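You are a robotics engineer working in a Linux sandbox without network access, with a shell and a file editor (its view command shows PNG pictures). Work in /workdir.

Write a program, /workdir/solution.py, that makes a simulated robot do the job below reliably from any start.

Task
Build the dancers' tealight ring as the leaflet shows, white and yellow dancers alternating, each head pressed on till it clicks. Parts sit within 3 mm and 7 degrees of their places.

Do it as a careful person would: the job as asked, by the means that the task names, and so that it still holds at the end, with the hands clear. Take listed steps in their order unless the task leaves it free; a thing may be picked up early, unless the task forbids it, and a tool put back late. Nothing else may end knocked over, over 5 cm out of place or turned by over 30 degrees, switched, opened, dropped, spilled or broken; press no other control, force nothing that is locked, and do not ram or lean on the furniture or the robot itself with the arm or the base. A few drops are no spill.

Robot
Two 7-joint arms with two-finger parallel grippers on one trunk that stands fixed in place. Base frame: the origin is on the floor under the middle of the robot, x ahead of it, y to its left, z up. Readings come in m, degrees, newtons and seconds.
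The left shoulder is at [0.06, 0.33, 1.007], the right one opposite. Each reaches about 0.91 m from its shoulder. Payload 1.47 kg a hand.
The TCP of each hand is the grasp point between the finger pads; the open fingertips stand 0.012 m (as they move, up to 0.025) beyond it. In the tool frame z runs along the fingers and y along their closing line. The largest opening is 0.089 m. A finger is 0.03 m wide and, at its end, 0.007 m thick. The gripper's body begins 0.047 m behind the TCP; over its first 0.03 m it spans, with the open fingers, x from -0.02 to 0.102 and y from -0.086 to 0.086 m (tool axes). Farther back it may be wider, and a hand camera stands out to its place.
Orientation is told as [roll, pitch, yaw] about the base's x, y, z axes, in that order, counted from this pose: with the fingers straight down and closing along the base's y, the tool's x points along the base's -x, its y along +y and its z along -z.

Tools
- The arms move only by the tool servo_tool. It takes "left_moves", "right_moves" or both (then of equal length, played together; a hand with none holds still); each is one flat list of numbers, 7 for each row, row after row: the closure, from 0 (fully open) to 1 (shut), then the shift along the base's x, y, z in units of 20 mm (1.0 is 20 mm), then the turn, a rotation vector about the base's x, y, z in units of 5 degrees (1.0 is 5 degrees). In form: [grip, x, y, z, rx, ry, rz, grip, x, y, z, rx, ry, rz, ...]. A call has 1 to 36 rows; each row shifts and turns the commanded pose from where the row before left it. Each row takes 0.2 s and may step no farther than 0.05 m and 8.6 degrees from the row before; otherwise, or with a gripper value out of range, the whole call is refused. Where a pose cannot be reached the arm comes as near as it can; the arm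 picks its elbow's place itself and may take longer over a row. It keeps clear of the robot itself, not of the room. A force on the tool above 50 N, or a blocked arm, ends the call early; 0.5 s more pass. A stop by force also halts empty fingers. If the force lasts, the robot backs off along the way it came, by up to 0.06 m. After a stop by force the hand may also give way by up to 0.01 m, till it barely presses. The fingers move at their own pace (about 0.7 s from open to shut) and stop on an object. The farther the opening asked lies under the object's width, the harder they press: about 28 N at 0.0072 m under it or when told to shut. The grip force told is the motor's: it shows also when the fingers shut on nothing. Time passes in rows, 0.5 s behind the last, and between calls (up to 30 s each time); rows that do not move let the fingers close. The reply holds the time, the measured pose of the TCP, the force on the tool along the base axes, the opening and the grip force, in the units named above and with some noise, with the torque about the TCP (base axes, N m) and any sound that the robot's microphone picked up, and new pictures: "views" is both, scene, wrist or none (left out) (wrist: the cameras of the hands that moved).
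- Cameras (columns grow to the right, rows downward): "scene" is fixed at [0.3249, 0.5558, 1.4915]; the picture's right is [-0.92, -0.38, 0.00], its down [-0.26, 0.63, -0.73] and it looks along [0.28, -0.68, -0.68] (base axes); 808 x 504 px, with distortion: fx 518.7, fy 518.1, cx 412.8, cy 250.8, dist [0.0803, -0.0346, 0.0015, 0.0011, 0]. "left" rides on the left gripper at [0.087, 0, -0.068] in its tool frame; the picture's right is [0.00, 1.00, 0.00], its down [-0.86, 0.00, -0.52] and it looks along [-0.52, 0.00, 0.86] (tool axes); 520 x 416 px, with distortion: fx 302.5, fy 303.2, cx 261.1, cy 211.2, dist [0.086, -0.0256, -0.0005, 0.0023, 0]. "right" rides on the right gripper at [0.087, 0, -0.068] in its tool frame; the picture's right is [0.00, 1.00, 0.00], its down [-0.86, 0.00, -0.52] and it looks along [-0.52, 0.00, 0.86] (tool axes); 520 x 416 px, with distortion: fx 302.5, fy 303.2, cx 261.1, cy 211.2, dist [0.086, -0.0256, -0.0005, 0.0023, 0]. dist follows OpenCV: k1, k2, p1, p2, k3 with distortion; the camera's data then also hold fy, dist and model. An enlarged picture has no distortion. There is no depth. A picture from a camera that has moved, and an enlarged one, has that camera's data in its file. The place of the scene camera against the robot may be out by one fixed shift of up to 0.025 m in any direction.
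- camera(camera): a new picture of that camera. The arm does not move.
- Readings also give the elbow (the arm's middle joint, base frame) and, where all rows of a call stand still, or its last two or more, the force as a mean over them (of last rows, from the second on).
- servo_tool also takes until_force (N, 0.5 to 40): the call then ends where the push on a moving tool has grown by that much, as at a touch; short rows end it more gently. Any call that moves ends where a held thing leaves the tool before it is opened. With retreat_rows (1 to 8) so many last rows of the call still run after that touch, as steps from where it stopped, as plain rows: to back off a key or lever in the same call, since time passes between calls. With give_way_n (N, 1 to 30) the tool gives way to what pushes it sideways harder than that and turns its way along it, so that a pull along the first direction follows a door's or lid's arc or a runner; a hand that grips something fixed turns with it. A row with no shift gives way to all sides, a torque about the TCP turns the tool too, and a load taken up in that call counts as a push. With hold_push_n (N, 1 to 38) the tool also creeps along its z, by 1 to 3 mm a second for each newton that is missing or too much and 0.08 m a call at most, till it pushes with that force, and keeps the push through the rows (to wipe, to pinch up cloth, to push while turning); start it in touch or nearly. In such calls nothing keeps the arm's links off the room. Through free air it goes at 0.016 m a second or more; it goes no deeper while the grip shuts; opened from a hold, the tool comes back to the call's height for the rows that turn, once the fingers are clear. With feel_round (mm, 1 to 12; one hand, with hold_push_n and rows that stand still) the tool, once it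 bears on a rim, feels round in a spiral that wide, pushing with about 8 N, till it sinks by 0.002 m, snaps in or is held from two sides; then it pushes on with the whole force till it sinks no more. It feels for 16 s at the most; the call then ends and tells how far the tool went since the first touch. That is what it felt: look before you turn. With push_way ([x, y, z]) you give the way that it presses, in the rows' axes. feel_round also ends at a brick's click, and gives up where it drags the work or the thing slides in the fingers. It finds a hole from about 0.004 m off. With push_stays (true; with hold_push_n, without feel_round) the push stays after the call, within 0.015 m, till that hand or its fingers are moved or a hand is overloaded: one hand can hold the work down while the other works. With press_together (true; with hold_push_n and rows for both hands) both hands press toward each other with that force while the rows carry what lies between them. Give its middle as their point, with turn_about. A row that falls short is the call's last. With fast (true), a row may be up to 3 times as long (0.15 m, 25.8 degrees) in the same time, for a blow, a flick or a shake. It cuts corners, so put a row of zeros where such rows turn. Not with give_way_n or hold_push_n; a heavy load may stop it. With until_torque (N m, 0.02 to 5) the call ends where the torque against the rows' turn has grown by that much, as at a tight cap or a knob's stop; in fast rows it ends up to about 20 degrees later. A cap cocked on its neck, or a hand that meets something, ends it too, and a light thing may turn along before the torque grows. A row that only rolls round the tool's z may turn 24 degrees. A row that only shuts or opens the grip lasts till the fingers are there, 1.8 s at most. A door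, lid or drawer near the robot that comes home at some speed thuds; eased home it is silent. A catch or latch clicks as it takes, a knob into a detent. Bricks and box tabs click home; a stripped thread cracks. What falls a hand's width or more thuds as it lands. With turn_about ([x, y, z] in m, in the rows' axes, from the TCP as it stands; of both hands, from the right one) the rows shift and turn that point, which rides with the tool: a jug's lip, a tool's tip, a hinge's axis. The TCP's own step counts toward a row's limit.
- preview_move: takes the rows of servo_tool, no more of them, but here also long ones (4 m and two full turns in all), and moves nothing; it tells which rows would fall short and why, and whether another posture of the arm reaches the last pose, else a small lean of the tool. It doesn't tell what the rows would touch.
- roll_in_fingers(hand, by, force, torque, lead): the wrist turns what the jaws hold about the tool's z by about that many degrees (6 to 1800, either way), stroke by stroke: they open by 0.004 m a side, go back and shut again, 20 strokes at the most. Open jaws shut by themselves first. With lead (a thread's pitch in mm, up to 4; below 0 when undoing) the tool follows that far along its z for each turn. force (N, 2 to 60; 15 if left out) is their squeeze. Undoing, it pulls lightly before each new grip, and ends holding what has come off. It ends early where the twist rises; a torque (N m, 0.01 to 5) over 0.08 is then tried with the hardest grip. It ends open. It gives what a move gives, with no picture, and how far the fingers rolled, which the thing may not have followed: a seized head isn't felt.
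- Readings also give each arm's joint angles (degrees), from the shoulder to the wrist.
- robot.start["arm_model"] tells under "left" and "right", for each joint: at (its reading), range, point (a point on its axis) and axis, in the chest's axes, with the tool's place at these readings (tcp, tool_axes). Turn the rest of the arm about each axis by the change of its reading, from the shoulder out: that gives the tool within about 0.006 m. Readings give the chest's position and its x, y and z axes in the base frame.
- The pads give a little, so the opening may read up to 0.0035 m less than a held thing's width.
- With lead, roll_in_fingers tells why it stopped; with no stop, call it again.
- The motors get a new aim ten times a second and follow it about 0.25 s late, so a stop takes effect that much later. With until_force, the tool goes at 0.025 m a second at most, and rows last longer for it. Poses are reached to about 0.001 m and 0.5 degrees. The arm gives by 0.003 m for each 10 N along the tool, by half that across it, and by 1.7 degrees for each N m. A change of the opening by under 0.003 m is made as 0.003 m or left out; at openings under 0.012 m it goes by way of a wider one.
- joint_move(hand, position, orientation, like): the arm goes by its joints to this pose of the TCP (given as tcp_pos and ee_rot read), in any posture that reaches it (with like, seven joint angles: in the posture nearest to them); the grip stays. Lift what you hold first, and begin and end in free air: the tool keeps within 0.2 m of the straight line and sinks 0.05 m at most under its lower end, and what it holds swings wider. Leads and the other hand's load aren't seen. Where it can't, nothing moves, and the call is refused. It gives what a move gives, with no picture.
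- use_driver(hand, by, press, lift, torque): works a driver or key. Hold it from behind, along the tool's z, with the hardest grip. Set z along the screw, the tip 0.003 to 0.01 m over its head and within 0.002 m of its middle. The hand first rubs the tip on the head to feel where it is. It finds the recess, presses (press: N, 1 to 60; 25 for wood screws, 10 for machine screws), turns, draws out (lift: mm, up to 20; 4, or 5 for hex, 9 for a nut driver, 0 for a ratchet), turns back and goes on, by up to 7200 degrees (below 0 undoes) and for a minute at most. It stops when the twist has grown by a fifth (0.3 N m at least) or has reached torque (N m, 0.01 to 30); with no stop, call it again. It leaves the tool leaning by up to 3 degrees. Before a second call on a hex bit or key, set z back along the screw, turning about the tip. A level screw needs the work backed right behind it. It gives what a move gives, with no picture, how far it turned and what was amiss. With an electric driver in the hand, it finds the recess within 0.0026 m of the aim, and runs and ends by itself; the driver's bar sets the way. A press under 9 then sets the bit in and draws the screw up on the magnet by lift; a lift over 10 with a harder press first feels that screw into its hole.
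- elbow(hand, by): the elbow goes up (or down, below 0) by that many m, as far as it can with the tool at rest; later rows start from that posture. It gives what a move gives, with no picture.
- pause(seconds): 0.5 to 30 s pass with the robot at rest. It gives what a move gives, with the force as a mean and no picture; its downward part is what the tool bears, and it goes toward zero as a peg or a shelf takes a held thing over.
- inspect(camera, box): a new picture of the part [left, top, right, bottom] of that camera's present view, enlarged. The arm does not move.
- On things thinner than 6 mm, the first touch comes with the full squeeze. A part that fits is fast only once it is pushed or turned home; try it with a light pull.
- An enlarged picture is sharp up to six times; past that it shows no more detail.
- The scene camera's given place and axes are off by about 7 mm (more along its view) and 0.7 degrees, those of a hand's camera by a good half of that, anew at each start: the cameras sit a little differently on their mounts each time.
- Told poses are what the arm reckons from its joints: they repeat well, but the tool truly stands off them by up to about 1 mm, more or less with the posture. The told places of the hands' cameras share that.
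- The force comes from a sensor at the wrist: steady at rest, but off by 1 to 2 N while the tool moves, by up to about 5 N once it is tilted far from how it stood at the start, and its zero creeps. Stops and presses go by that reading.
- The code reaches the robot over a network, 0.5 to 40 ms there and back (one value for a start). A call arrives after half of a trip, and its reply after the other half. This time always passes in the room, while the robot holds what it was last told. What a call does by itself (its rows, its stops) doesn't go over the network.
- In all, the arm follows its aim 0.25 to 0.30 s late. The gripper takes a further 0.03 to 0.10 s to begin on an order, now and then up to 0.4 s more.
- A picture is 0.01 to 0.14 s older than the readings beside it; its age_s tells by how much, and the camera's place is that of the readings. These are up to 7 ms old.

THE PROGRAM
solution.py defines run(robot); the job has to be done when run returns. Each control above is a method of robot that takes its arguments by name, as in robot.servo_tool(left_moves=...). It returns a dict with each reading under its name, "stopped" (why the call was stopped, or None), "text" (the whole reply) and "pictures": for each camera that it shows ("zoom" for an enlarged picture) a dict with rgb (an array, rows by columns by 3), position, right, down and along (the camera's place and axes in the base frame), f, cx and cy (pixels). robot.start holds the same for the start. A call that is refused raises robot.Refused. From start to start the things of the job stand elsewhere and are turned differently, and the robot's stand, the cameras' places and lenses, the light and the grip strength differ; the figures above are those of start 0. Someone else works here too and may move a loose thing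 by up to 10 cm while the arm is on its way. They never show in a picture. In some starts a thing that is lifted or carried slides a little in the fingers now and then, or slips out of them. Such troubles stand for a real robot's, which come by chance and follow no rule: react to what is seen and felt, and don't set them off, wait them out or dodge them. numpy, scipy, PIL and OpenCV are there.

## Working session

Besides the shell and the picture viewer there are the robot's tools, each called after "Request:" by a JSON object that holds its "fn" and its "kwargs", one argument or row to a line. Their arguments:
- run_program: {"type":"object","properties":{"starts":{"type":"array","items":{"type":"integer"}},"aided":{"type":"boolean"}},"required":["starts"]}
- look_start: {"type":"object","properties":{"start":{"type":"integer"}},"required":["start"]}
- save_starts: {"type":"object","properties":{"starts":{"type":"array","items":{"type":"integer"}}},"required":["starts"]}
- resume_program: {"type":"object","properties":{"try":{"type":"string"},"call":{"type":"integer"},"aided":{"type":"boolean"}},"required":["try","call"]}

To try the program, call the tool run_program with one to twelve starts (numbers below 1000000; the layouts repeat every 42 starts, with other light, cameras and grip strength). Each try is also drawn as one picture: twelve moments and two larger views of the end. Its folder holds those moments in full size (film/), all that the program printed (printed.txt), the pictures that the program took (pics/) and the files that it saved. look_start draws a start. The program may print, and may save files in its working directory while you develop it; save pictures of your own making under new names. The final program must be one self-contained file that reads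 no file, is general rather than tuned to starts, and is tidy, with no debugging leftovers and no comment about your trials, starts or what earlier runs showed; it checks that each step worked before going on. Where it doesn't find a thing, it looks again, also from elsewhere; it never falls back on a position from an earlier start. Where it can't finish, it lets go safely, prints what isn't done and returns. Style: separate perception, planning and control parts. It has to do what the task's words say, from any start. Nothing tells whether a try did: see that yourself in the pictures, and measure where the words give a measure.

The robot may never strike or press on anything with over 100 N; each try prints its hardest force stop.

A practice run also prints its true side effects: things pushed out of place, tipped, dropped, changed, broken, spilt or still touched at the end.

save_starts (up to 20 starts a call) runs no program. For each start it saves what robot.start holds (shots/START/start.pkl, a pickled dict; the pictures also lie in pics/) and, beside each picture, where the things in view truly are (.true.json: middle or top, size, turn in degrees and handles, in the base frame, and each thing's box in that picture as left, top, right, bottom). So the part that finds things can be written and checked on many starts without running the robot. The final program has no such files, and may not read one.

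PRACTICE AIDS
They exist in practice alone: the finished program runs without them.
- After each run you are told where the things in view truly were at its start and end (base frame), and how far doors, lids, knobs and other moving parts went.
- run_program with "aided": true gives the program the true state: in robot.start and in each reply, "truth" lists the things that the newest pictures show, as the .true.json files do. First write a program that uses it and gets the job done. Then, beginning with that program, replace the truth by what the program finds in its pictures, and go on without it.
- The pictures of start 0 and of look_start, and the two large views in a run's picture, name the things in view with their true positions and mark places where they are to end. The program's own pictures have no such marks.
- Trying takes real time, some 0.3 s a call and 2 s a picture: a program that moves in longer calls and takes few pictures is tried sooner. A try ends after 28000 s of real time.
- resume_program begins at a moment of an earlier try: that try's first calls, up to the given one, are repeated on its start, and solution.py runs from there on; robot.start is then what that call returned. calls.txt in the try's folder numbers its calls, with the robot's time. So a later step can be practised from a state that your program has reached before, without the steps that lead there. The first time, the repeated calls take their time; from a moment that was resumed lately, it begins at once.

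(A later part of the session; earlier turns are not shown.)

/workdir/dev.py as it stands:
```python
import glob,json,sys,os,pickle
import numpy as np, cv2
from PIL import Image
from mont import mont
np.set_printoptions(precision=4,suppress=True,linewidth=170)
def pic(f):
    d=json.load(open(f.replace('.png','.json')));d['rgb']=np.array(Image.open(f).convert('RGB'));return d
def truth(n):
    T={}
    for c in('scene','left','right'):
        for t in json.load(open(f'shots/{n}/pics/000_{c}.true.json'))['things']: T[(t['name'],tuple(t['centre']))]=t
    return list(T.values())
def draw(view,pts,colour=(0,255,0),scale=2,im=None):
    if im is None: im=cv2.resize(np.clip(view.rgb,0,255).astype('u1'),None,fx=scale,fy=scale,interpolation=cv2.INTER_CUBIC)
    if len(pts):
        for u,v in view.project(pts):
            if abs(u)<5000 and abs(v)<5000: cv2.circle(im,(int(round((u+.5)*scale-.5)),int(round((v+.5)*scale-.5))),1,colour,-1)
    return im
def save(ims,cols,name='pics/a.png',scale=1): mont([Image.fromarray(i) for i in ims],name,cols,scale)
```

```bash
cd /workdir && cat src/g_control.py src/e_scene.py src/a_base.py
```

```text
# ======================================================================================
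# Control: one arm's moves, its grip and its camera.
# ======================================================================================

class Arm:
    ROW_SHIFT, ROW_TURN = 0.02, 5.0
    HOMES = {"left": (0.27, 0.50, 1.13), "right": (0.48, -0.325, 1.13)}

    def __init__(self, robot, hand):
        self.robot, self.hand = robot, hand
        self.kinematics = Kinematics(robot.start, hand)
        home = Pose(self.HOMES[hand], level_tool(0, 0))
        self.home = Stand(home, self.kinematics.solve(home))
        self.eye = Eye()
        self.closure = 0.0
        self.held = None
        self.clicks = 0
        self.note(robot.start)
        self.lens = self.view(robot.start["pictures"][hand])

    def note(self, reply):
        rot = Rotation.from_euler("xyz", reply[f"{self.hand}_ee_rot"], degrees=True).as_matrix()
        self.pose = Pose(reply[f"{self.hand}_tcp_pos"], rot @ FINGERS_DOWN)
        self.angles = np.array(reply[f"{self.hand}_joint angles"], float)
        self.opening = float(np.clip(reply[f"{self.hand}_gripper_width"], 0, WIDEST))
        self.clicks += "snap" in str(reply.get("heard"))
        self.stop = reply.get("stopped") or ""

    def call(self, control, **arguments):
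        try:
            reply = getattr(self.robot, control)(**arguments)
        except self.robot.Refused as refusal:
            raise Trouble(f"the robot refused a move: {refusal}") from refusal
        self.note(reply)
        if self.held and ("left the tool" in self.stop or self.opening < self.held.width - 5 * MM):
            shape, self.held = self.held.part.shape, None
            raise Trouble(f"the {shape.name} slipped out of the fingers", shape)
        if "its limit" in self.stop or "blocked" in self.stop:
            raise Trouble(f"the {self.hand} hand met something")
        return reply

    def rows(self, count, shift=np.zeros(3), twist=np.zeros(3), rest=0, **options):
        row = [self.closure, *(shift / count / self.ROW_SHIFT), *(twist / count / self.ROW_TURN)]
        moves = [float(number) for number in row] * count + [self.closure, 0, 0, 0, 0, 0, 0] * rest
        self.call("servo_tool", views="none", **{f"{self.hand}_moves": moves}, **options)

    def line(self, goal, touch=None, pace=0.025):
        """Moves straight to a pose; tells whether a touch of that many newtons came first."""
        shift, twist = goal.pos - self.pose.pos, turn_between(self.pose.rot, goal.rot)
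        count = int(min(35, max(np.linalg.norm(shift) / pace, np.linalg.norm(twist) / 6) + 1))
        self.rows(count, shift, twist, rest=1, **({"until_force": touch} if touch else {}))
        return bool(self.stop)

    def misses(self, goal):
        return (float(np.linalg.norm(goal.pos - self.pose.pos)),
                float(np.linalg.norm(turn_between(self.pose.rot, goal.rot))))

    def move(self, goal, guarded=False, within=2.5 * MM):
        """Moves straight to a pose through what should be free air."""
        for _ in range(3):
            touched = self.line(goal, touch=8 if guarded else None)
            shift, twist = self.misses(goal)
            if shift < (3 * MM if touched else within) and twist < 1:
                return
            if touched:
                raise Trouble(f"the {self.hand} hand met something")
        if shift > 4 * MM or twist > 2:
            raise Trouble(f"the {self.hand} arm fell short")

    def swing(self, stand):
        """Goes to a stand by the joints."""
        angles = Rotation.from_matrix(stand.pose.rot @ FINGERS_DOWN).as_euler("xyz", degrees=True)
        self.call("joint_move", hand=self.hand, position=stand.pose.pos.tolist(),
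                  orientation=angles.tolist(), like=stand.angles.tolist())
        if self.misses(stand.pose)[0] > 0.01:
            raise Trouble(f"the {self.hand} arm fell short")

    def press(self, force, seconds, **options):
        """Bears down with a force, following whatever gives way."""
        self.rows(int(round(seconds / 0.2)), hold_push_n=force, push_way=[0, 0, -1], **options)

    def press_till_click(self):
        """Bears down ever harder and then eases off; tells whether a click was heard.

        The arm gives sideways under the push, which is made up for on the way.
        """
        spot, offset, clicks = self.pose.pos, np.zeros(3), self.clicks
        for force in (4, 10, 15, 19, 23, 27):
            drift = at_height(spot - self.pose.pos, 0)
            self.press(force, 1.0, shift=drift)
            offset = offset + drift
            if self.clicks > clicks:
                break
        self.press(1, 1.2, shift=-offset)
        self.line(self.pose.shifted(UP * 0.015), pace=5 * MM)
        return self.clicks > clicks

    def lower_and_open(self):
        """Lets go of a part once it bears on whatever is below it."""
        if self.held:
            drop = self.load().cloud[:, 2].min() - TABLE
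            self.line(self.pose.shifted(-UP * drop), touch=3)
        self.open_to(self.opening + 0.012)

    def open_to(self, opening):
        self.held = None
        closure = float(np.clip(1 - opening / WIDEST, 0, 1))
        if abs(closure - self.closure) > 0.01:
            self.closure = closure
            self.rows(2)

    def shut(self):
        self.closure = 1.0
        self.rows(2)

    def view(self, picture):
        return View(picture, self.eye, self.pose, self.opening)

    def look(self, point=None, size=None):
        """A picture; given a point and a size, one enlarged to show about that much round it."""
        if point is not None:
            lens = self.lens.from_hand(self.pose)
            whole = np.array(lens.free.shape[::-1])
            half = whole / 2 * max(size * lens.scale(point) / whole[1], 1 / 5)
            if half[0] < 0.4 * whole[0]:
                centre = np.clip(lens.project(point), half, whole - half)
                box = np.rint([centre - half, centre + half]).astype(int).ravel().tolist()
                return self.view(self.robot.inspect(camera=self.hand, box=box)["pictures"]["zoom"])
        return self.view(self.robot.camera(camera=self.hand)["pictures"][self.hand])

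    def load(self):
        """The held part in the base frame."""
        return Thing(self.held.part.shape, self.pose @ self.held.part.pose)

    def grip(self):
        return Grip(self.held.part.pose.inverse(), self.held.width, 0)


Held = collections.namedtuple("Held", "part width")


class Scene:
    """All that is known of the table, of the ring so far and of the loose parts."""

    def __init__(self, views):
        self.table = Table(views)
        self.leaflet = best_of([fitted_level(LEAFLET, views, pose, 18 * MM) for pose
                                in large_candidates(LEAFLET, views, self.table, 12 * MM)], FOUND)
        self.disc = None
        self.filled, self.loose = [], []

    def at_seat(self, seat):
        return Thing(seat.shape, self.disc.pose @ seat.pose)

    def seated(self):
        return [self.at_seat(seat) for seat in self.filled]

    def things(self, but=None):
        things = [self.leaflet, self.disc, *self.seated(), *self.loose]
        return [thing for thing in things if thing is not None and thing is not but]

    def empty_seats(self):
        return [seat for seat in SEATS if seat not in self.filled]

    def is_shaded(self, seat):
        """Whether the tube stands round a seat."""
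        return seat.shape in (HOLDER, TEALIGHT) and not self.needed(TUBE)

    def needed(self, shape):
        return sum(seat.shape is shape for seat in self.empty_seats())

    def find_disc(self, views):
        """Looks for the disc with all that is on it: first where it was, then all over the table."""
        whole = Assembly(self.filled)
        found = self.disc and best_of([fitted_level(whole, views, self.disc.pose, 6 * MM)], SURE)
        if not found:
            poses = large_candidates(DISC, views, self.table, 6 * MM)
            if any(seat in SLOTS for seat in self.filled):
                turned = [pose @ Pose(rot=turn(UP, yaw)) for pose in poses[:1] for yaw in range(0, 360, 5)]
                poses = sorted(turned, key=lambda pose: -judged(whole, views, pose, 3 * MM).score)[:4]
            poses += [self.disc.pose] if self.disc else []
            found = best_of([fitted_level(whole, views, pose, 9 * MM) for pose in poses], FOUND)
        if not found:
            raise Trouble("the disc is not in sight")
        self.disc = Thing(DISC, found.pose, found.score)

    def follow_disc(self, views):
        """Fits the disc anew where it was last seen."""
        found = fitted_level(Assembly(self.filled), views, self.disc.pose, 4 * MM)
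        if found.score < FOUND:
            raise Trouble("the disc is not where it was")
        self.disc = Thing(DISC, found.pose, found.score)

    def seen_at_seat(self, seat, views, firm=False):
        """Fits the part at a seat; if firm, it is known to stand upright and fully home."""
        part = self.at_seat(seat)
        others = [self.disc] + [self.at_seat(other) for other in self.filled
                                if other not in (seat, seat.base) or seat.shape is TEALIGHT and other is RECESS]
        views = [view.among(others) for view in views]
        shift, twist = ((1.5 * MM, 1.5 * MM, 0.2 * MM), (0.3, 0.3, 3)) if firm else (2 * MM, 3)
        return refined(seat.shape, views, part.pose, shift, twist)

    def sought(self, shape, views, low, high, toppled):
        """Candidates for the loose parts of one kind."""
        count = self.needed(shape)
        poses = placed(shape, shape.standing(), (TABLE, MAT))
        if toppled:
            rots = shape.standing() if shape is HEAD else shape.toppled()
            poses = placed(shape, rots, (TABLE, MAT, TABLE + DISC.height))
        hiding = [thing.cloud[::11] for thing in (self.leaflet, *self.seated()) if thing]
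        views = [view.behind(hiding) for view in views]
        found = find_parts(shape, views, low, high, poses, count) if count else []
        return [part for part in found if self.table.top[map_cells(part.middle)]]

    def list_loose(self, parts):
        """Keeps the best of the candidates that claim the same room."""
        self.loose = []
        for part in sorted(parts, key=lambda part: -part.score - 0.15 * (part.lean < 20)):
            if all(apart(part.middle, other.middle) > 0.35 * (part.shape.width + other.shape.width)
                   for other in (*self.loose, *self.seated())):
                self.loose.append(part)

    def studied(self, part, views):
        """A loose part as close pictures show it, standing, leaning or toppled."""
        shape = part.shape
        views = [view.among(self.things(but=part)) for view in views]
        floors = self.table.floors(part.middle, shape.width / 2)
        if apart(part.middle, self.disc.middle) < DISC.width / 2 + shape.height / 2:
            floors.append(TABLE + DISC.height)
        fit = find_again(part, views, floors, shape.standing(), 7 * MM)
        if fit.score < (0.6 if isinstance(shape, Dancer) else 0.78) or fit.lean > 8 or shape is HEAD:
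            rots = shape.toppled() + (shape.leaning() if shape is not HEAD else [])
            other = find_again(part, views, floors, rots, 10 * MM)
            fit = max(fit, other, key=lambda thing: thing.score + 0.04 * (thing.lean < 20))
        return fit

    def confirmed(self, part, pose, view):
        """The pose of a part that is about to be taken, from one more picture."""
        views = [view.among(self.things(but=part))]
        twist = 0.05 if isinstance(part.shape, Round) else (0.2, 0.2, 0.7)
        seen = refined(part.shape, views, pose, (2 * MM, 2 * MM, 0.2 * MM), twist)
        if seen.score < FOUND:
            raise Trouble(f"the {part.shape.name} is not where it was")
        return seen.pose

    def aim(self, seat, view, held):
        """Where a seat is now, going by the disc or by the part that guides into the seat."""
        views = [view.behind([held.cloud[::5]])]
        self.follow_disc(views)
        if seat.base is None:
            views = [views[0].among([part for part in self.seated() if part.shape is not TUBE])]
            return fitted_level(DISC, views, self.disc.pose, 1.5 * MM).pose @ seat.pose
        pose, base = self.at_seat(seat).pose, self.seen_at_seat(seat.base, views, firm=True)
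        shift = base.pose.to_world(seat.base.pose.to_local(seat.pose.pos)) - pose.pos
        return pose.shifted(at_height(shift, 0)) if base.score > FOUND else pose

    def holds(self, seat, views, least=0.8 * FOUND):
        """Whether the pictures show a seat's part in its place, and in no other pose much better."""
        firm, free = (self.seen_at_seat(seat, views, firm) for firm in (True, False))
        off = min(apart(fit.middle, self.at_seat(seat).middle) for fit in (firm, free))
        return firm.score > max(least, free.score - 0.2) and off < 2.5 * MM

    def replace(self, part, by=None):
        self.loose = [other for other in self.loose if other is not part] + ([by] if by else [])


def squared(pose, shape):
    """A part's pose in the tool's frame once the pads have centred it between them."""
    if shape is DISC:
        return pose
    middle = pose.to_world(shape.middle)
    if isinstance(shape, Dancer) and abs(pose.rot[1, 1]) > 0.7:
        rot = swing_onto(pose.rot[:, 1], Y_AXIS * np.sign(pose.rot[1, 1]))
    elif isinstance(shape, Dancer):
        rot = swing_onto(pose.rot[:, 1], unit(pose.rot[:, 1] * (1, 0, 1)))
    else:
        rot = swing_onto(pose.axis, unit(pose.axis * (1, 0, 1)))
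    return pose.turned(rot, middle).shifted(-Y_AXIS * middle[1])


def in_hand(part, view):
    """Fits a held part in the picture of the hand that holds it; it may have slid down."""
    views, axes = [view.between_fingers()], view.tool.rot
    slides = np.arange(2, 20, 0.7)[:, None] * MM * unit(axes[:, 1] * axes[2, 1] - UP)
    slide = slides[agreement(part.shape, views, part.pose, slides, 0.6 * MM).argmax()]
    kept, slid = (refined(part.shape, views, pose, (0.7 * MM, 0.3 * MM, 0.5 * MM), (0.1, 0.7, 0.1),
                          reach=2 * MM, axes=axes) for pose in (part.pose, part.pose.shifted(slide)))
    return slid if slid.score > kept.score + 0.06 else kept
"""Builds the dancers' tealight ring with two arms, guided by the cameras on the hands.

The file has five parts: shapes, perception, planning, control and the job itself.
Lengths are in metres and, unless a name says otherwise, angles in degrees.
"""
import collections
import copy
import functools
import itertools

import cv2
import numpy as np
from scipy.optimize import least_squares
from scipy.spatial.transform import Rotation

MM = 0.001
X_AXIS, Y_AXIS, UP = np.eye(3)
FINGERS_DOWN = np.diag([-1.0, 1.0, -1.0])


class Trouble(Exception):
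    """A step did not work out. shape names the kind of part, if any, that may have fallen."""

    def __init__(self, message, shape=None):
        super().__init__(message)
        self.shape = shape


def unit(vector):
    vector = np.asarray(vector, float)
    return vector / np.maximum(np.linalg.norm(vector, axis=-1, keepdims=True), 1e-12)


def spin(vector):
    """The rotation matrix of a rotation vector given in radians."""
    return cv2.Rodrigues(np.asarray(vector, float))[0]


def turn(axis, degrees):
    return spin(unit(axis) * np.radians(degrees))


def turn_between(start, end):
    """The rotation vector, in degrees, that takes one orientation to another."""
    return Rotation.from_matrix(end @ start.T).as_rotvec(degrees=True)


def swing_onto(start, end):
    """The shortest rotation that takes one direction to another."""
    axis = np.cross(start, end)
    if np.linalg.norm(axis) < 1e-9:
        return np.eye(3) if np.dot(start, end) > 0 else turn(square_to(start), 180)
    return spin(unit(axis) * np.arctan2(np.linalg.norm(axis), np.dot(start, end)))


def square_to(direction):
    return unit(np.cross(direction, X_AXIS if abs(direction[0]) < 0.7 else Y_AXIS))


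def angle_between(a, b):
    return float(np.degrees(np.arccos(np.clip(unit(a) @ unit(b), -1, 1))))


def heading(degrees):
    radians = np.radians(degrees)
    return np.stack([np.cos(radians), np.sin(radians), np.zeros_like(radians)], axis=-1)


def bearing(vector):
    return float(np.degrees(np.arctan2(vector[1], vector[0])))


def wrap(degrees, period=360.0):
    return (degrees + period / 2) % period - period / 2


def at_height(point, z):
    return np.array([point[0], point[1], z], float)


def apart(a, b):
    """The distance of two points as seen from above."""
    return float(np.hypot(a[0] - b[0], a[1] - b[1]))


class Pose:
    """A place and an orientation."""

    def __init__(self, pos=(0, 0, 0), rot=None):
        self.pos = np.array(pos, float)
        self.rot = np.eye(3) if rot is None else np.array(rot, float)

    def __matmul__(self, other):
        return Pose(self.pos + self.rot @ other.pos, self.rot @ other.rot)

    def inverse(self):
        return Pose(-self.rot.T @ self.pos, self.rot.T)

    def to_world(self, points):
        return np.asarray(points, float) @ self.rot.T + self.pos

    def to_local(self, points):
        return (np.asarray(points, float) - self.pos) @ self.rot

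    def shifted(self, shift):
        return Pose(self.pos + shift, self.rot)

    def turned(self, rot, about):
        return Pose(about + rot @ (self.pos - about), rot @ self.rot)

    @property
    def axis(self):
        return self.rot[:, 2]
```

```bash
cd /workdir && cat dv.py tail.py; cat tr.sh lg.sh dbuild.sh
```

```text
from dev import *
import time
exec(''.join(open(f).read() for f in sorted(glob.glob('/workdir/src/[a-z]_*.py'))))
def view_of(f,eye,opening=WIDEST):
    p=pic(f);told=Pose(p['position'],Rotation.from_matrix(np.array([p['right'],p['down'],p['along']]).T).as_matrix())
    return View(p,eye,told@CAMERA.inverse(),opening)
def overlay(v,things,scale=2,colour=(0,255,0)):
    im=draw(v,[],scale=scale)
    for t in things:
        P=t.pose.to_world(t.shape.edges(t.pose.to_local(v.pose.pos))[0]);P=P[v.pose.to_local(P)[:,2]>.02];draw(v,P,colour,scale,im)
    return im
SH={'slotted disc':DISC,'dancer':WHITE,'brass holder':HOLDER,'battery tealight':TEALIGHT,'clear tube shade':TUBE,'bead head':HEAD}
def true_thing(t):
    s=SH[t['name']];R=turn(UP,t['yaw']+(30 if s is DISC else 0));c=np.array(t['centre'])
    return Thing(s,Pose(at_height(c,t['foot_top_z'][0] if t['tilt']<45 else c[2]-.0095),R))
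_SHAPES = {s.name: s for s in (DISC, LEAFLET, HOLDER, TEALIGHT, TUBE, HEAD, WHITE, YELLOW)}
def up(t): return None if t is None else Thing(_SHAPES[t[0]], Pose(t[1], t[2]), t[3])
class Run:
    def __init__(s,name):
        s.dir='/workdir/runs/'+name;s.d=pickle.load(open(s.dir+'/rec.pkl','rb'));s.looks={l['n']:l for l in s.d['looks']}
        s.files=sorted((f for f in glob.glob(s.dir+'/pics/*.png') if not os.path.basename(f).startswith('000_')),key=lambda f:int(os.path.basename(f).split('_')[0]));s.files=s.files[len(s.files)-len(s.looks):]
    def eye(s,hand,n=None):
        st=s.looks[n or max(s.looks)]['state'];p,r,t,b=st['eyes'][hand=='right'];e=Eye();e.mount=Pose(p,r);e.table_tint=t;return e
    def view(s,n,eye=None):
        l=s.looks[n];f=[s.files[sorted(s.looks).index(n)]]
        return View(pic(f[0]),eye or s.eye(l['hand']),Pose(*l['tool']),l['opening'])
    def tagged(s,tag,hand=None): return [n for n,l in s.looks.items() if l['tag']==tag and hand in(None,l['hand'])]
    def scene(s,n):
        d=s.looks[n]['state'];sc=Scene.__new__(Scene);sc.table=Table.__new__(Table);vars(sc.table).update(s.d['table'])
        sc.leaflet,sc.disc,sc.loose=up(d['leaflet']),up(d['disc']),[up(t) for t in d['loose']];sc.filled=[SEATS[k] for k in d['filled']];return sc
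    def load(s,n):
        l=s.looks[n];h=l['state']['held'][l['hand']=='right'];t=up(h[0]);return Thing(t.shape,Pose(*l['tool'])@t.pose)
    def truth(s,n,name=None): return [t for t in s.looks[n]['truth'] if name in(None,t['name'])]
class FakeRobot:
    def __init__(s,start): s.start=start
def job_at(R,n,state=None):
    """A job in the state of look n, arms at home."""
    st=dict(R.d['start']);job=Job(FakeRobot(st));job.scene=R.scene(n)
    for a in job.arms: a.eye=R.eye(a.hand);a.angles=a.home.angles;a.pose=a.home.pose
    job.planner=Planner(job.scene,job.arms);return job
def ap(a): return f"[{np.round(a.tool.pos, 3)} tilt {angle_between(a.tool.axis, -UP):.0f} cam {bearing(a.tool.rot[:, 0]):.0f} c{a.cost:.0f} lean {angle_between(a.part.axis,UP):.0f} z {a.part.pos[2]:.4f}]"
def trs(r): return r and f"{r.arm.hand} grip {np.round(r.grip.tool.pos * 1e3)} w{r.grip.width*1e3:.0f} pitch {np.degrees(np.arcsin(r.grip.tool.rot[2, 0])):.0f} open {r.opening:.3f} {ap(r.pick)} {ap(r.put)}"


# ---------------------------------------------------------------- development only
import pickle, time, sys, traceback, os
_LOG = open("log.txt", "w")
_REC = []
_ST = {"n": 0, "truth": {}, "job": None, "clock": 0, "t0": time.time()}
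_NAMES = {'slotted disc': [DISC], 'dancer': [WHITE, YELLOW], 'brass holder': [HOLDER], 'battery tealight': [TEALIGHT], 'clear tube shade': [TUBE], 'bead head': [HEAD]}
_SHAPES = {s.name: s for s in (DISC, LEAFLET, HOLDER, TEALIGHT, TUBE, HEAD, WHITE, YELLOW)}
np.set_printoptions(precision=4, suppress=True, linewidth=200)


def LOG(*a):
    print(f"[{_ST['n']:3d} {_ST['clock']:6.1f}]", *a, file=_LOG, flush=True)


def _pk(t):
    return None if t is None else (t.shape.name, t.pose.pos, t.pose.rot, t.score)


def _up(t):
    return None if t is None else Thing(_SHAPES[t[0]], Pose(t[1], t[2]), t[3])


def _err(t):
    if t is None:
        return "None"
    c = t.pose.to_world(UP * (0.0225 if t.shape is TEALIGHT else t.shape.height / 2))
    tr = [q for q in _ST["truth"].values() if t.shape in _NAMES.get(q["name"], [])] if _ST["truth"] else []
    s = f"{t.shape.name} {np.round(c, 4)} lean {t.lean:.1f} yaw {bearing(t.pose.rot[:, 0]):.1f} sc {t.score:.2f}"
    if tr:
        q = min(tr, key=lambda q: np.linalg.norm(c - q["centre"]))
        s += f" | err {np.round((c - q['centre']) * 1e3, 1)} tilt {q['tilt']} yaw {q['yaw']}"
    return s


def _state(job):
    sc = job.scene
    d = {"eyes": [(a.eye.mount.pos, a.eye.mount.rot, a.eye.table_tint, 0) for a in job.arms],
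         "closure": [a.closure for a in job.arms],
         "held": [a.held and (_pk(a.held.part), a.held.width) for a in job.arms],
         "job": {k: v for k, v in vars(job).items() if isinstance(v, (int, bool, float, str))},
         "lost": job.lost and job.lost.name,
         "clicked": [SEATS.index(s) for s in job.clicked],
         "unpressed": [SEATS.index(s) for s in job.unpressed]}
    if sc is not None:
        d.update(leaflet=_pk(sc.leaflet), disc=_pk(sc.disc), loose=[_pk(t) for t in sc.loose],
                 filled=[SEATS.index(s) for s in sc.filled])
    return d


def _restore(job, d, table):
    for a, (p, r, t, _), c, h in zip(job.arms, d["eyes"], d["closure"], d["held"]):
        a.eye.mount, a.eye.table_tint, a.closure = Pose(p, r), t, c
        a.held = h and Held(_up(h[0]), h[1])
    vars(job).update(d["job"])
    job.lost = d["lost"] and _SHAPES[d["lost"]]
    job.unpressed = [SEATS[k] for k in d["unpressed"]]
    job.clicked = {SEATS[k] for k in d.get("clicked", [])}
    sc = job.scene = Scene.__new__(Scene)
    sc.table = Table.__new__(Table)
    vars(sc.table).update(table)
    sc.leaflet, sc.disc, sc.loose = _up(d["leaflet"]), _up(d["disc"]), [_up(t) for t in d["loose"]]
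    sc.filled = [SEATS[k] for k in d["filled"]]
    job.planner = Planner(sc, job.arms)


class _Robot:
    def __init__(self, robot):
        self._r, self.start, self.Refused = robot, dict(robot.start), robot.Refused

    def __getattr__(self, name):
        def call(**kw):
            _ST["n"] += 1
            try:
                r = getattr(self._r, name)(**kw)
            except self.Refused as e:
                LOG("REFUSED", name, e)
                raise
            _ST["clock"] = r.get("clock", _ST["clock"])
            if r.get("pictures") and r.get("truth"):
                tr = r["truth"]["things"] if isinstance(r["truth"], dict) else r["truth"]
                _ST["truth"] = dict(enumerate(tr))
            h = kw.get("hand") or kw.get("camera") or ("left" if "left_moves" in kw else "right")
            if name not in ("camera", "inspect"):
                mv = kw.get(h + "_moves")
                what = f"{len(mv)//7}r g{mv[0]:.2f} d{np.round(np.array(mv[1:4])*len(mv)/7*20,1)}" if mv else ""
                opt = {k: v for k, v in kw.items() if k in ("until_force", "hold_push_n", "feel_round", "give_way_n")}
                LOG("    .", name[:5], h[0], what, opt or "", "->", np.array(r[h + "_tcp_pos"]), "F", np.array(r[h + "_wrist_force"]),
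                    "w", r[h + "_gripper_width"], (r.get("stopped") or "")[:70], r.get("heard") or "")
            return r
        return call


def _wrap(owner, name, show):
    f = getattr(owner, name) if not isinstance(owner, dict) else owner[name]

    def g(*a, **k):
        t = time.process_time()
        try:
            r = f(*a, **k)
        except Trouble as e:
            LOG(name, "TROUBLE", e)
            raise
        LOG(name, show(r, *a), f"({time.process_time() - t:.1f}s)")
        return r
    if isinstance(owner, dict):
        owner[name] = g
    else:
        setattr(owner, name, g)


def _ap(a):
    return f"[{np.round(a.tool.pos, 3)} tilt {angle_between(a.tool.axis, -UP):.0f} cam {bearing(a.tool.rot[:, 0]):.0f} c{a.cost:.0f}]"


def _tr(r, *a):
    return r and f"{r.arm.hand} grip {np.round(r.grip.tool.pos * 1e3)} pitch {np.degrees(np.arcsin(r.grip.tool.rot[2, 0])):.0f} open {r.opening:.3f} {_ap(r.pick)} {_ap(r.put)}"


_wrap(Scene, "find_disc", lambda r, s, *a: _err(s.disc) + " ; " + _err(s.leaflet))
_wrap(Scene, "follow_disc", lambda r, s, *a: _err(s.disc))
_wrap(Scene, "list_loose", lambda r, s, *a: "".join("\n        " + _err(t).split(" |")[0] for t in s.loose))
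_wrap(Scene, "studied", lambda r, *a: _err(r))
_wrap(Scene, "seen_at_seat", lambda r, *a: _err(r))
_wrap(Scene, "confirmed", lambda r, s, p, *a: _err(Thing(p.shape, r)))
_wrap(Scene, "holds", lambda r, *a: r)
_wrap(globals(), "in_hand", lambda r, p, v, *a: _err(r) + f" change {np.round((r.pose.pos - p.pose.pos) @ v.tool.rot * 1e3, 1)}")
_wrap(globals(), "calibrate", lambda r, v, *a: f"{len(v)} views {_err(r)} mount {v[0].eye.mount.pos * 1e3} {turn_between(np.eye(3), v[0].eye.mount.rot)}")
_wrap(globals(), "with_hole_known", lambda r, h, v: f"{r and round(r.lean)} " + str([[(round(a), round(float(hole_darkness(w, h, e)), 2)) for w in v for a in [angle_between(h.pose.axis * (2 * e - 1), w.pose.pos - h.middle)] if a < 70] for e in (0, 1)]))
_wrap(Planner, "transfer", _tr)
_wrap(Planner, "shifting", _tr)
_wrap(Planner, "disc_place", lambda r, *a: r)
_wrap(Planner, "two_lookouts", lambda r, *a: r[0].hand)
_wrap(Planner, "pressing", lambda r, *a: r[0].hand + _ap(r[1]))
_look = Arm.look


def _look2(self, *a, **k):
    v = _look(self, *a, **k)
    job = _ST["job"]
    _REC.append(dict(n=_ST["n"], hand=self.hand, tool=(v.tool.pos, v.tool.rot), opening=self.opening, tag=(lambda f: f.f_back.f_code.co_name if f.f_code.co_name == "looks" else f.f_code.co_name)(sys._getframe(1)),
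                     state=_state(job), truth=list(_ST["truth"].values())))
    LOG("    look", _REC[-1]["tag"])
    return v


Arm.look = _look2
_step = Job.step
_STATES = {}


def _step2(self):
    if self.acquainted:
        _STATES[_ST["n"]] = _state(self)
        LOG("==== STEP filled", len(self.scene.filled), "real", round(time.time() - _ST["t0"]))
        if STOP_AT is not None and len(self.scene.filled) >= STOP_AT and not self.unpressed:
            return False
    try:
        return _step(self)
    except Trouble as e:
        LOG("!!!! TROUBLE", e, "@", "/".join(f.name for f in traceback.extract_tb(e.__traceback__)[2:] if f.name != "g"))
        if self.setbacks >= MAX_SETBACKS:
            raise SystemExit
        raise


Job.step = _step2
_insert = Job.insert
_DICE = {}
_print = print


def print(*a, **k):
    if "file" in k or not str(a[0]).startswith("Setback"):
        _print(*a, **k)


def _insert2(self, arm, seat, approach):
    k = SEATS.index(seat)
    if "rng" not in _DICE:
        _DICE["rng"] = np.random.default_rng(int(abs(self.arms[0].robot.start["left_tcp_pos"][0]) * 1e4) + SEED)
        _DICE["todo"] = {int(_DICE["rng"].choice(g)) for g in DROPS}
    if k in _DICE["todo"]:
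        _DICE["todo"].discard(k)
        rng = _DICE["rng"]
        self.travel(arm, Stand(arm.pose, arm.angles))
        f = rng.uniform(0.05, 0.95)
        angles = arm.angles + f * (approach.hover.angles - arm.angles)
        pose = arm.kinematics.chain(angles)[0].shifted(UP * 0.01)
        pose = Pose(pose.pos, turn(heading(rng.uniform(0, 360)), rng.uniform(0, TILT)) @ pose.rot)
        arm.swing(Stand(pose, angles))
        LOG("DEV DROP", seat.shape.name, "at", round(f, 2), arm.load().middle)
        arm.open_to(arm.opening + 0.012)
        raise Trouble(f"DEV dropped {seat.shape.name}", seat.shape)
    return _insert(self, arm, seat, approach)


Job.insert = _insert2


def run(robot):
    rb = _Robot(robot)
    old = None
    if RESUME:
        old = pickle.load(open(f"/workdir/runs/{RESUME[0]}/rec.pkl", "rb"))
        for k in ("arm_model", "pictures"):
            rb.start[k] = old["start"][k]
        _ST["n"] = RESUME[1]
    job = _ST["job"] = Job(rb)
    if old:
        _restore(job, old["states"][RESUME[1]], old["table"])
    try:
        job.work()
    except SystemExit:
        pass
    except BaseException:
        LOG(traceback.format_exc())
        print(traceback.format_exc()[-200:])
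    finally:
        LOG("END real", round(time.time() - _ST["t0"]))
        print("filled", job.scene and len(job.scene.filled), "calls", _ST["n"], "clock", _ST["clock"], "real", round(time.time() - _ST["t0"]))
        pickle.dump(dict(looks=_REC, states=_STATES, table=job.scene and vars(job.scene.table),
                         start={k: v for k, v in rb.start.items() if k != "pictures"} | {"pictures": {h: rb.start["pictures"][h] for h in ("left", "right")}}), open("rec.pkl", "wb"))
# tr.sh run [before] : troubles with context
grep -v "    look " runs/$1/log.txt | grep -B${2:-6} "!!!! \|Traceback\|Error" | cut -c1-${3:-170} | sed 's/  */ /g'
# lg.sh run from to : calls from..to
awk -v a=$2 -v b=$3 '/^\[/{n=substr($0,2,3)+0} n>=a&&n<=b' runs/$1/log.txt | grep -v "    look " | cut -c1-${4:-170} | sed 's/  */ /g'
# dbuild.sh [stop_at] [try call]
cd /workdir; cat src/[a-z]_*.py tail.py > solution.py
echo "MAX_SETBACKS = ${MS:-4}" >> solution.py; echo "STOP_AT = ${1:-None}" >> solution.py
if [ -n "$2" ]; then echo "RESUME = ('$2', $3)" >> solution.py; else echo "RESUME = None" >> solution.py; fi
echo "DROPS, SEED, TILT = ${DROPS:-[]}, ${SEED:-0}, ${TILT:-15}" >> solution.py
python lint.py solution.py
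```

```bash
cd /workdir && cat src/b_shapes.py
```

```text
# ======================================================================================
# Shapes: the parts, the leaflet and the hand. A part's origin is the middle of its foot.
# ======================================================================================

TABLE = 0.740
MAT = TABLE + 8 * MM
CLUTTER = TABLE + 107 * MM


def ring(radius, z, count):
    """Points on a level circle, with its directions there."""
    angles = np.arange(count) * 360 / count
    return heading(angles) * radius + UP * z, heading(angles + 90)


def dotted(starts, ends, step):
    """Points spread on straight pieces, with the pieces' directions."""
    starts, ways = np.asarray(starts, float), np.subtract(ends, starts)
    counts = np.maximum(1, np.linalg.norm(ways, axis=1) // step).astype(int)
    piece = np.repeat(np.arange(len(starts)), counts)
    share = np.concatenate([(np.arange(count) + 0.5) / count for count in counts])
    return starts[piece] + share[:, None] * ways[piece], unit(ways)[piece]


def dotted_loop(corners, step):
    return dotted(corners, np.roll(corners, -1, axis=0), step)


def joined(pieces):
    return tuple(np.concatenate(column) for column in zip(*pieces))


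def silhouette(vertices, eye, count):
    """The outline of a convex body as seen from the eye."""
    rays = vertices - eye
    ahead = unit(rays.mean(axis=0))
    right = square_to(ahead)
    flat = rays @ np.array([right, np.cross(ahead, right)]).T / (rays @ ahead)[:, None]
    loop = cv2.convexHull(flat.astype(np.float32), returnPoints=False)[:, 0]
    loop = np.append(loop, loop[0])
    run = np.append(0, np.cumsum(np.linalg.norm(np.diff(flat[loop], axis=0), axis=1)))

    def at(shares):
        return np.stack([np.interp(shares % 1 * run[-1], run, column)
                         for column in vertices[loop].T], axis=1)

    shares = np.arange(count) / count
    return at(shares), unit(at(shares + 0.2 / count) - at(shares - 0.2 / count))


def lathe(profile, count):
    return np.concatenate([ring(radius * MM, z * MM, count)[0] for radius, z in profile])


def box_skin(low, high, step):
    """Points on the faces of a box."""
    sides = [np.linspace(a, b, int(np.ceil((b - a) / step)) + 1) for a, b in zip(low, high)]
    grid = np.stack(np.meshgrid(*sides, indexing="ij"), axis=-1).reshape(-1, 3)
    return grid[(np.isclose(grid, low) | np.isclose(grid, high)).any(axis=1)]


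class Shape:
    """What the cameras and the planner need to know of a thing.

    edges(eye) gives the points and directions of the lines seen from a place. spots(eye)
    gives points of the thing's main colour and, if it has one, of its second. tints bounds
    these colours: the logarithms of red and of blue over green, less the table top's.
    """

    def __init__(self, name, width, height, cloud, tints):
        self.name, self.width, self.height = name, width * MM, height * MM
        self.cloud, self.tints = cloud, np.array(tints, float).reshape(-1, 2, 2)
        self.middle = UP * self.height / 2
        self.bounds = np.array([cloud.min(axis=0) - 1e-6, cloud.max(axis=0) + 1e-6])

    def has_colour(self, tints, rank):
        return ((tints >= self.tints[rank, :, 0]) & (tints <= self.tints[rank, :, 1])).all(axis=-1)

    def hides(self, points, eye):
        """Which of the points the thing covers from the eye; all is in its own frame."""
        ways = unit(eye - points) + 1e-9
        walls = (self.bounds[:, None] - points) / ways
        first, last = np.maximum(walls.min(axis=0).max(axis=1), MM), walls.max(axis=0).min(axis=1)
        met = last > first
        steps = first[met, None] + (last - first)[met, None] * np.linspace(0, 1, 20) ** 1.5
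        met[met] = self.contains(points[met, None] + ways[met, None] * steps[..., None]).any(axis=1)
        return met

    def contains(self, points):
        return np.hypot(points[..., 0], points[..., 1]) < self.width / 2

    def leaning(self):
        return [turn(heading(way), 14) @ rot for way in range(0, 360, 45) for rot in self.standing()]

    def resting(self, rot):
        """The pose, turned so, on a floor at height zero with the middle over the origin."""
        return Pose(at_height(-rot @ self.middle, -(self.cloud @ rot[2]).min()), rot)


class Round(Shape):
    """A turned part, given in mm by its outline, the circles on its top and a tip on it."""

    def __init__(self, name, outline, circles, tints, spot_radius, tip=()):
        corners = np.array([(0, 0, 0), *((r, 0, z) for r, z in (*outline, *tip)),
                            (0, 0, (tip or outline)[-1][1])], float)
        dense = np.vstack([corners, dotted(corners[:-1], corners[1:], 2.0)[0]])
        cloud = np.concatenate([ring(r * MM, z * MM, max(1, int(3.2 * r)))[0] for r, _, z in dense])
        super().__init__(name, 2 * corners[:, 0].max(), outline[-1][1], cloud, tints)
        self.body = lathe(outline, 60)
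        self.tip = lathe(tip, 16) if tip else None
        self.circles, self.spot_radius = circles, spot_radius * MM

    def edges(self, eye):
        pieces = [silhouette(self.body, eye, 56)]
        if eye[2] > self.height:
            pieces += [ring(radius * MM, z * MM, 36) for radius, z in self.circles]
            if self.tip is not None:
                pieces.append(silhouette(self.tip, eye, 10))
        return joined(pieces)

    def spots(self, eye):
        ahead = unit(eye - self.middle)
        if self.tip is not None and ahead[2] > 0.4:
            return [ring(self.spot_radius, self.height, 8)[0], ring(MM, self.height + 7 * MM, 4)[0]]
        return [self.middle + ring(self.spot_radius, 0, 8)[0] @ swing_onto(UP, ahead).T]

    def standing(self):
        return [np.eye(3)]

    def toppled(self):
        lying = [turn(heading(yaw), 90) for yaw in range(0, 360, 15)]
        if self.tip is None:
            return lying + [turn(X_AXIS, 180)]
        return lying + [turn(heading(yaw), 137) for yaw in range(0, 360, 15)]


class Disc(Shape):
    SLOT_RADIUS, SLOT_LENGTH, SLOT_WIDTH = 61.1 * MM, 24.6 * MM, 8.55 * MM
    RECESS_RADIUS, DEPTH = 23.35 * MM, 10 * MM

    def __init__(self):
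        outline = [(80, 0), (80, 18), *((radius, 18) for radius in range(78, 23, -2))]
        super().__init__("disc", 160, 18, lathe(outline, 240), [(0.45, 1.2), (-0.3, 0.05)])
        half = np.array([(1, 1, 0), (-1, 1, 0), (-1, -1, 0), (1, -1, 0)]) / 2
        mouth = half * (self.SLOT_LENGTH, self.SLOT_WIDTH, 0) + UP * self.DEPTH
        self.lines = joined([ring(self.width / 2, self.height - MM, 72),
                             ring(self.RECESS_RADIUS, self.height, 30),
                             *(dotted_loop(self.slot(k).to_world(mouth), 2.7 * MM)
                               for k in range(6))])

    def slot(self, index):
        """The pose of a dancer that stands in this slot."""
        foot = at_height(heading(60.0 * index) * self.SLOT_RADIUS, self.height - self.DEPTH)
        return Pose(foot, turn(UP, 60.0 * index + 90))

    def edges(self, eye):
        return self.lines

    def spots(self, eye):
        return [ring(42 * MM, self.height, 12)[0]]

    def standing(self):
        return [turn(UP, yaw) for yaw in range(0, 60, 5)]


class Dancer(Shape):
    """A flat figure: x runs along its width, y through its thickness."""

    THICKNESS, SHOULDERS, ELBOWS = 8 * MM, 76 * MM, (25.9 * MM, 58.6 * MM)
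    HALF_OUTLINE = [(12, 0), (12, 10), (16, 10), (16, 14), (8.1, 14), (8.9, 30), (15.8, 30),
                    (11, 39), (25.9, 58.6), (15.8, 76)]
    ARM_WINDOW = [(9.1, 41.8), (21.4, 58.8), (13.6, 72), (2.5, 53)]
    LEG_WINDOW = [(4.1, 14), (4.9, 30), (-4.9, 30), (-4.1, 14)]
    INLAYS = [[(9.6, 33.4), (0, 49), (-9.6, 33.4)], [(9.6, 72.6), (-9.6, 72.6), (0, 57)]]

    def __init__(self, name, tints):
        def mirrored(corners):
            return [(-x, z) for x, z in reversed(corners)]

        def in_space(corners):
            return np.array([(x, 0, z) for x, z in corners]) * MM

        outline = self.HALF_OUTLINE + mirrored(self.HALF_OUTLINE)
        cuts = [outline, self.ARM_WINDOW, mirrored(self.ARM_WINDOW), self.LEG_WINDOW]
        self.solid = np.zeros((400, 320), np.uint8)
        cv2.fillPoly(self.solid, [np.rint(np.array(cut) * 4 + (160, 40)).astype(np.int32)
                                  for cut in cuts], 1)
        self.solid = cv2.erode(self.solid, np.ones((3, 3), np.uint8))
        self.cut = joined([dotted_loop(in_space(cut), 4 * MM) for cut in cuts])
        self.inlay = joined([dotted_loop(in_space(inlay), 3 * MM) for inlay in self.INLAYS])
        self.side = Y_AXIS * self.THICKNESS / 2
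        corners = in_space(outline)
        self.across = dotted(corners - self.side, corners + self.side, 2.6 * MM)
        self.peg = lathe([(2.5, 76), (2.5, 84.5), (1.8, 86.3), (0.5, 87)], 16)
        rim = np.vstack([corners, dotted_loop(corners, 1.5 * MM)[0]])
        cloud = np.vstack([rim + share * self.side for share in (-1, -0.5, 0, 0.5, 1)] + [self.peg])
        super().__init__(name, 52, 87, cloud, tints)

    def edges(self, eye):
        near = self.side * np.sign(eye[1])
        pieces = [(self.cut[0] + near, self.cut[1]), (self.cut[0] - near, self.cut[1]), self.across]
        if abs(eye[1]) > 0.15 * np.linalg.norm(eye - self.middle):
            pieces.append((self.inlay[0] + near, self.inlay[1]))
        peg = silhouette(self.peg, eye, 14)
        points, ways = joined(pieces + [tuple(column[peg[0][:, 2] > 78 * MM] for column in peg)])
        seen = ~self.hides(points, eye)
        return points[seen], ways[seen]

    def contains(self, points):
        return self.solid[(points[..., 2] / MM * 4 + 40.5).astype(int),
                          (points[..., 0] / MM * 4 + 160.5).astype(int)] > 0

    def spots(self, eye):
        upper = np.array([(6, 0, 75), (12, 0, 75), (17.5, 0, 69), (21, 0, 63)]) * MM
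        near = self.side * np.sign(eye[1])
        body = np.vstack([upper, upper * (-1, 1, 1)]) + near / 2
        if abs(eye[1]) < 0.3 * np.linalg.norm(eye - self.middle):
            return [body]
        return [body, np.array([(0, 0, 68), (0, 0, 66), (0, 0, 40), (0, 0, 38)]) * MM + near]

    def standing(self):
        return [turn(UP, yaw) for yaw in range(0, 180, 10)]

    def toppled(self):
        return [turn(UP, yaw) @ turn(X_AXIS, lean) for yaw in range(0, 360, 10) for lean in (90, 72, 50)]


class Leaflet(Shape):
    """The stand's sloping sheet: y runs along its lower edge and x points behind it."""

    SHEET, LEAN = (0.42, 0.30), 30

    def __init__(self):
        width, length = self.SHEET
        rise = turn(Y_AXIS, self.LEAN) @ UP * length
        self.corners = np.array([Y_AXIS * width / 2 * side + rise * top
                                 for side, top in ((1, 0), (-1, 0), (-1, 1), (1, 1))])
        across, up = np.meshgrid(np.arange(-width / 2, width / 2, 1.4 * MM), np.linspace(0, 1, 200))
        sheet = across.reshape(-1, 1) * Y_AXIS + up.reshape(-1, 1) * rise
        prop = sheet * (-1, 1, 1) + X_AXIS * 2 * rise[0]
        super().__init__("leaflet", width / MM, rise[2] / MM, np.vstack([sheet, prop]),
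                         [(0.04, 0.2), (-0.1, 0.06)])
        self.lines = dotted_loop(self.corners, 12 * MM)

    def edges(self, eye):
        return self.lines

    def contains(self, points):
        return points[..., 2] < self.height * (1 - np.abs(points[..., 0] / self.corners[2, 0] - 1))

    def spots(self, eye):
        centre = self.corners.mean(axis=0)
        return [centre + 0.93 * (dotted_loop(self.corners, 50 * MM)[0] - centre)]

    def standing(self):
        return [turn(UP, yaw) for yaw in range(-45, 46, 3)]


DISC, LEAFLET = Disc(), Leaflet()
HOLDER = Round("holder", [(21.9, 0), (22.9, 1), (22.9, 23), (21.9, 24)], [(22.9, 23), (19.8, 22.8)],
               [(0.05, 0.8), (-2.5, -0.35)], 16)
TEALIGHT = Round("tealight", [(18.4, 0), (19, 0.7), (19, 27), (18.3, 27.6)], [(18.8, 27.3)],
                 [(0.035, 0.2), (-0.16, 0.04), (0.15, 0.8), (-2.0, -0.2)], 12,
                 tip=[(2.5, 27.6), (4.35, 33.5), (0.4, 45)])
TUBE = Round("tube", [(26.5, 0), (26.5, 75)], [(26.5, 75), (24.3, 75)],
             [(0.04, 0.5), (-0.55, -0.07)], 21)
HEAD = Round("head", [(5.2, 0), (8, 2.2), (9.5, 5.4), (9.5, 13.6), (8, 16.8), (5.2, 19)], [],
             [(0.13, 0.34), (-0.42, -0.12)], 4)
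WHITE = Dancer("white dancer", [(0.025, 0.19), (-0.15, 0.07), (0.2, 1.5), (-0.4, 0.1)])
YELLOW = Dancer("yellow dancer", [(0.05, 0.5), (-2.5, -0.45), (-1.5, 0.03), (-1.0, 0.1)])

# A seat: the part, its pose on the disc, how deep it goes in and the seat that guides it.
Seat = collections.namedtuple("Seat", "shape pose depth base")
RECESS = Seat(HOLDER, Pose(UP * 8 * MM), 10 * MM, None)
SLOTS = [Seat((WHITE, YELLOW)[k % 2], DISC.slot(k), 10 * MM, None) for k in (0, 2, 4, 1, 3, 5)]
PEGS = [Seat(HEAD, slot.pose.shifted(UP * Dancer.SHOULDERS), 11 * MM, slot) for slot in SLOTS]
SEATS = [RECESS, Seat(TEALIGHT, Pose(UP * 13 * MM), 19 * MM, RECESS),
         Seat(TUBE, Pose(UP * 18 * MM), 14 * MM, RECESS), *SLOTS, *PEGS]


class Assembly(Disc):
    """The disc together with the parts at these seats."""

    def __init__(self, seats):
        super().__init__()
        self.parts = [Thing(seat.shape, seat.pose) for seat in seats]

    def in_sight(self, points, eye, but=None):
        others = [part for part in self.parts if part is not but and part.shape is not TUBE]
        return (points[:, 2] > self.height - 2 * MM) & ~hidden(points, eye, others)

    def edges(self, eye):
        pieces = [tuple(column[self.in_sight(self.lines[0], eye)] for column in self.lines)]
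        for part in self.parts:
            points, ways = part.shape.edges(part.pose.to_local(eye))
            points, ways = part.pose.to_world(points[::2]), ways[::2] @ part.pose.rot.T
            seen = self.in_sight(points, eye, but=part)
            pieces.append((points[seen], ways[seen]))
        return joined(pieces)

    def spots(self, eye):
        points = np.vstack([ring(radius * MM, self.height, 18)[0] for radius in (42, 73)])
        return [points[self.in_sight(points, eye)]]


def hidden(points, eye, things):
    """Which of the points any of the things covers from the eye."""
    covered = np.zeros(len(points), bool)
    for thing in things:
        covered |= thing.shape.hides(thing.pose.to_local(points), thing.pose.to_local(eye))
    return covered


class Thing:
    """A shape at a pose; score tells how well the pictures bore it out."""

    def __init__(self, shape, pose, score=0.0):
        self.shape, self.pose, self.score = shape, pose, score

    @property
    def middle(self):
        return self.pose.to_world(self.shape.middle)

    @property
    def cloud(self):
        return self.pose.to_world(self.shape.cloud)

    @property
    def lean(self):
        return angle_between(self.pose.axis, UP)


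WIDEST = 0.0888
CAMERA = Pose((0.087, 0, -0.068), np.array([(0, 1, 0), (-0.857, 0, -0.515), (-0.515, 0, 0.857)]).T)


def fingertips(opening):
    """How far the fingertips stand beyond the tool's point; they swing on 55 mm links."""
    return float(np.sqrt(0.055 ** 2 - (opening / 2 - 0.009) ** 2) - 0.030)


def finger_boxes(opening):
    """Boxes round both fingers and their links, in the tool's frame, each as two corners."""
    pad, tip = opening / 2 / MM, fingertips(opening) / MM
    boxes = [((-12, pad, tip - 3), (12, pad + 7, tip)),
             ((-16, pad, tip - 45), (16, pad + 7, tip - 3)),
             ((-9, pad + 7, tip - 45), (9, pad + 14, tip - 8)),
             ((-16, pad, tip - 70), (16, pad + 23, tip - 40)),
             ((-12, 10, -75), (12, pad + 36, tip - 54)),
             ((-12, 10, -80), (12, 62 + 0.56 * pad, -38))]
    boxes = np.array(boxes) * MM
    return np.concatenate([boxes, np.sort(boxes * (1, -1, 1), axis=1)])


BODY_BOXES = np.array([((-31, -55, -150), (41, 55, -44)), ((-60, -24, -120), (-27, 24, -76)),
                       ((66, -28, -105), (106, 28, -58)), ((30, -12, -150), (90, 12, -90))]) * MM


@functools.lru_cache(maxsize=None)
def hand_points(opening):
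    """Points on the hand's skin, in the tool's frame, and which of them are off the fingers."""
    boxes = finger_boxes(opening)
    slim = boxes[:, 1, 2] > 0
    fingers = np.vstack([box_skin(*box, 6 * MM) for box in boxes[slim]])
    body = np.vstack([box_skin(*box, 15 * MM) for box in (*boxes[~slim], *BODY_BOXES)])
    return np.vstack([fingers, body]), np.arange(len(fingers) + len(body)) >= len(fingers)
```

```bash
cd /workdir && bash tr.sh 017_start10 8 | head -70; ls shots/10 shots/10/pics
```

```text
[ 66 107.2] transfer None (0.3s)
[ 66 107.2] transfer None (0.1s)
[ 66 107.2] transfer left grip [14. 0. 28.] pitch 55 open 0.066 [[0.63 0.46 0.777] tilt 35 cam 60 c25] [[0.615 0.458 0.768] tilt 55 cam -60 c41] (0.1s)
[ 66 107.2] transfer None (0.3s)
[ 66 107.2] transfer None (0.1s)
[ 66 107.2] transfer None (0.1s)
[ 66 107.2] transfer None (0.1s)
[ 66 107.2] transfer None (0.1s)
[ 66 107.2] !!!! TROUBLE no hand can take the holder @ fill/put_aside
--
[ 96 172.6] transfer None (0.4s)
[ 96 172.6] transfer None (0.1s)
[ 96 172.6] transfer left grip [14. 0. 28.] pitch 55 open 0.066 [[0.632 0.46 0.777] tilt 35 cam 60 c26] [[0.617 0.458 0.768] tilt 55 cam -60 c41] (0.1s)
[ 96 172.6] transfer None (0.3s)
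[ 96 172.6] transfer None (0.1s)
[ 96 172.6] transfer None (0.1s)
[ 96 172.6] transfer None (0.1s)
[ 96 172.6] transfer None (0.1s)
[ 96 172.6] !!!! TROUBLE no hand can take the holder @ fill/put_aside
--
[126 240.9] transfer None (0.1s)
[126 240.9] transfer left grip [14. 0. 28.] pitch 55 open 0.066 [[0.632 0.462 0.777] tilt 35 cam 60 c35] [[0.617 0.46 0.768] tilt 55 cam -60 c62] (0.1s)
[126 240.9] transfer None (0.2s)
[126 240.9] transfer None (0.1s)
[126 240.9] transfer None (0.1s)
[126 240.9] transfer left grip [18. 0. 23.] pitch 55 open 0.056 [[0.633 0.443 0.78 ] tilt 35 cam -30 c80] [[0.624 0.466 0.766] tilt 55 cam -90 c88] (0.1s)
[126 240.9] transfer None (0.2s)
[126 240.9] transfer None (0.1s)
[126 240.9] !!!! TROUBLE no hand can take the holder @ fill/put_aside
--
[156 304.2] transfer left grip [-9. 0. 33.] pitch -30 open 0.066 [[0.626 0.467 0.772] tilt 60 cam -90 c41] [[0.626 0.455 0.773] tilt 30 cam 90 c29] (0.2s)
[156 304.2] transfer None (0.3s)
[156 304.2] transfer None (0.1s)
[156 304.2] transfer None (0.1s)
[156 304.2] transfer left grip [14. 0. 28.] pitch 55 open 0.066 [[0.631 0.462 0.777] tilt 38 cam 50 c61] [[0.619 0.458 0.768] tilt 55 cam -60 c52] (0.1s)
[156 304.2] transfer None (0.3s)
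[156 304.2] transfer None (0.1s)
[156 304.2] transfer None (0.1s)
[156 304.2] !!!! TROUBLE no hand can take the holder @ fill/put_aside
--
[186 366.3] transfer None (0.3s)
[186 366.3] transfer None (0.1s)
[186 366.3] transfer None (0.1s)
[186 366.3] transfer left grip [14. 0. 28.] pitch 55 open 0.066 [[0.621 0.46 0.777] tilt 38 cam 50 c44] [[0.616 0.458 0.768] tilt 55 cam -90 c71] (0.1s)
[186 366.3] transfer None (0.3s)
[186 366.3] transfer left grip [18. 0. 23.] pitch 55 open 0.066 [[0.623 0.453 0.78 ] tilt 38 cam 20 c81] [[0.607 0.459 0.766] tilt 55 cam -60 c108] (0.1s)
[186 366.3] transfer None (0.3s)
[186 366.3] transfer None (0.1s)
[186 366.3] !!!! TROUBLE no hand can take the holder @ fill/put_aside
--
[216 438.1] transfer left grip [-14. 0. 30.] pitch -30 open 0.066 [[0.628 0.464 0.776] tilt 61 cam -66 c99] [[0.617 0.458 0.77 ] tilt 30 cam 120 c38] (0.3s)
[216 438.1] transfer None (0.4s)
[216 438.1] transfer None (0.1s)
[216 438.1] transfer None (0.1s)
[216 438.1] transfer None (0.1s)
[216 438.1] transfer left grip [14. 0. 28.] pitch 55 open 0.066 [[0.629 0.462 0.777] tilt 38 cam 50 c54] [[0.624 0.46 0.768] tilt 55 cam -90 c65] (0.1s)
[216 438.1] transfer None (0.4s)
[216 438.1] transfer None (0.1s)
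[216 438.1] !!!! TROUBLE no hand can take the holder @ fill/put_aside
--
[246 509.6] transfer None (0.3s)
[246 509.6] transfer None (0.1s)
[246 509.6] transfer left grip [-9. 0. 33.] pitch -30 open 0.066 [[0.624 0.469 0.772] tilt 60 cam -90 c101] [[0.617 0.452 0.773] tilt 30 cam 150 c39] (0.2s)
[246 509.6] transfer None (0.4s)
[246 509.6] transfer left grip [18. 0. 23.] pitch 55 open 0.056 [[0.633 0.443 0.78 ] tilt 35 cam -30 c120] [[0.624 0.466 0.766] tilt 55 cam -90 c115] (0.1s)
[246 509.6] transfer None (0.3s)
[246 509.6] transfer None (0.1s)
[246 509.6] transfer None (0.1s)
[246 509.6] !!!! TROUBLE no hand can take the holder @ fill/put_aside
--
shots/10:
pics
start.pkl

shots/10/pics:
000_left.json
000_left.png
000_left.true.json
000_right.json
000_right.png
000_right.true.json
000_scene.json
000_scene.png
000_scene.true.json
```

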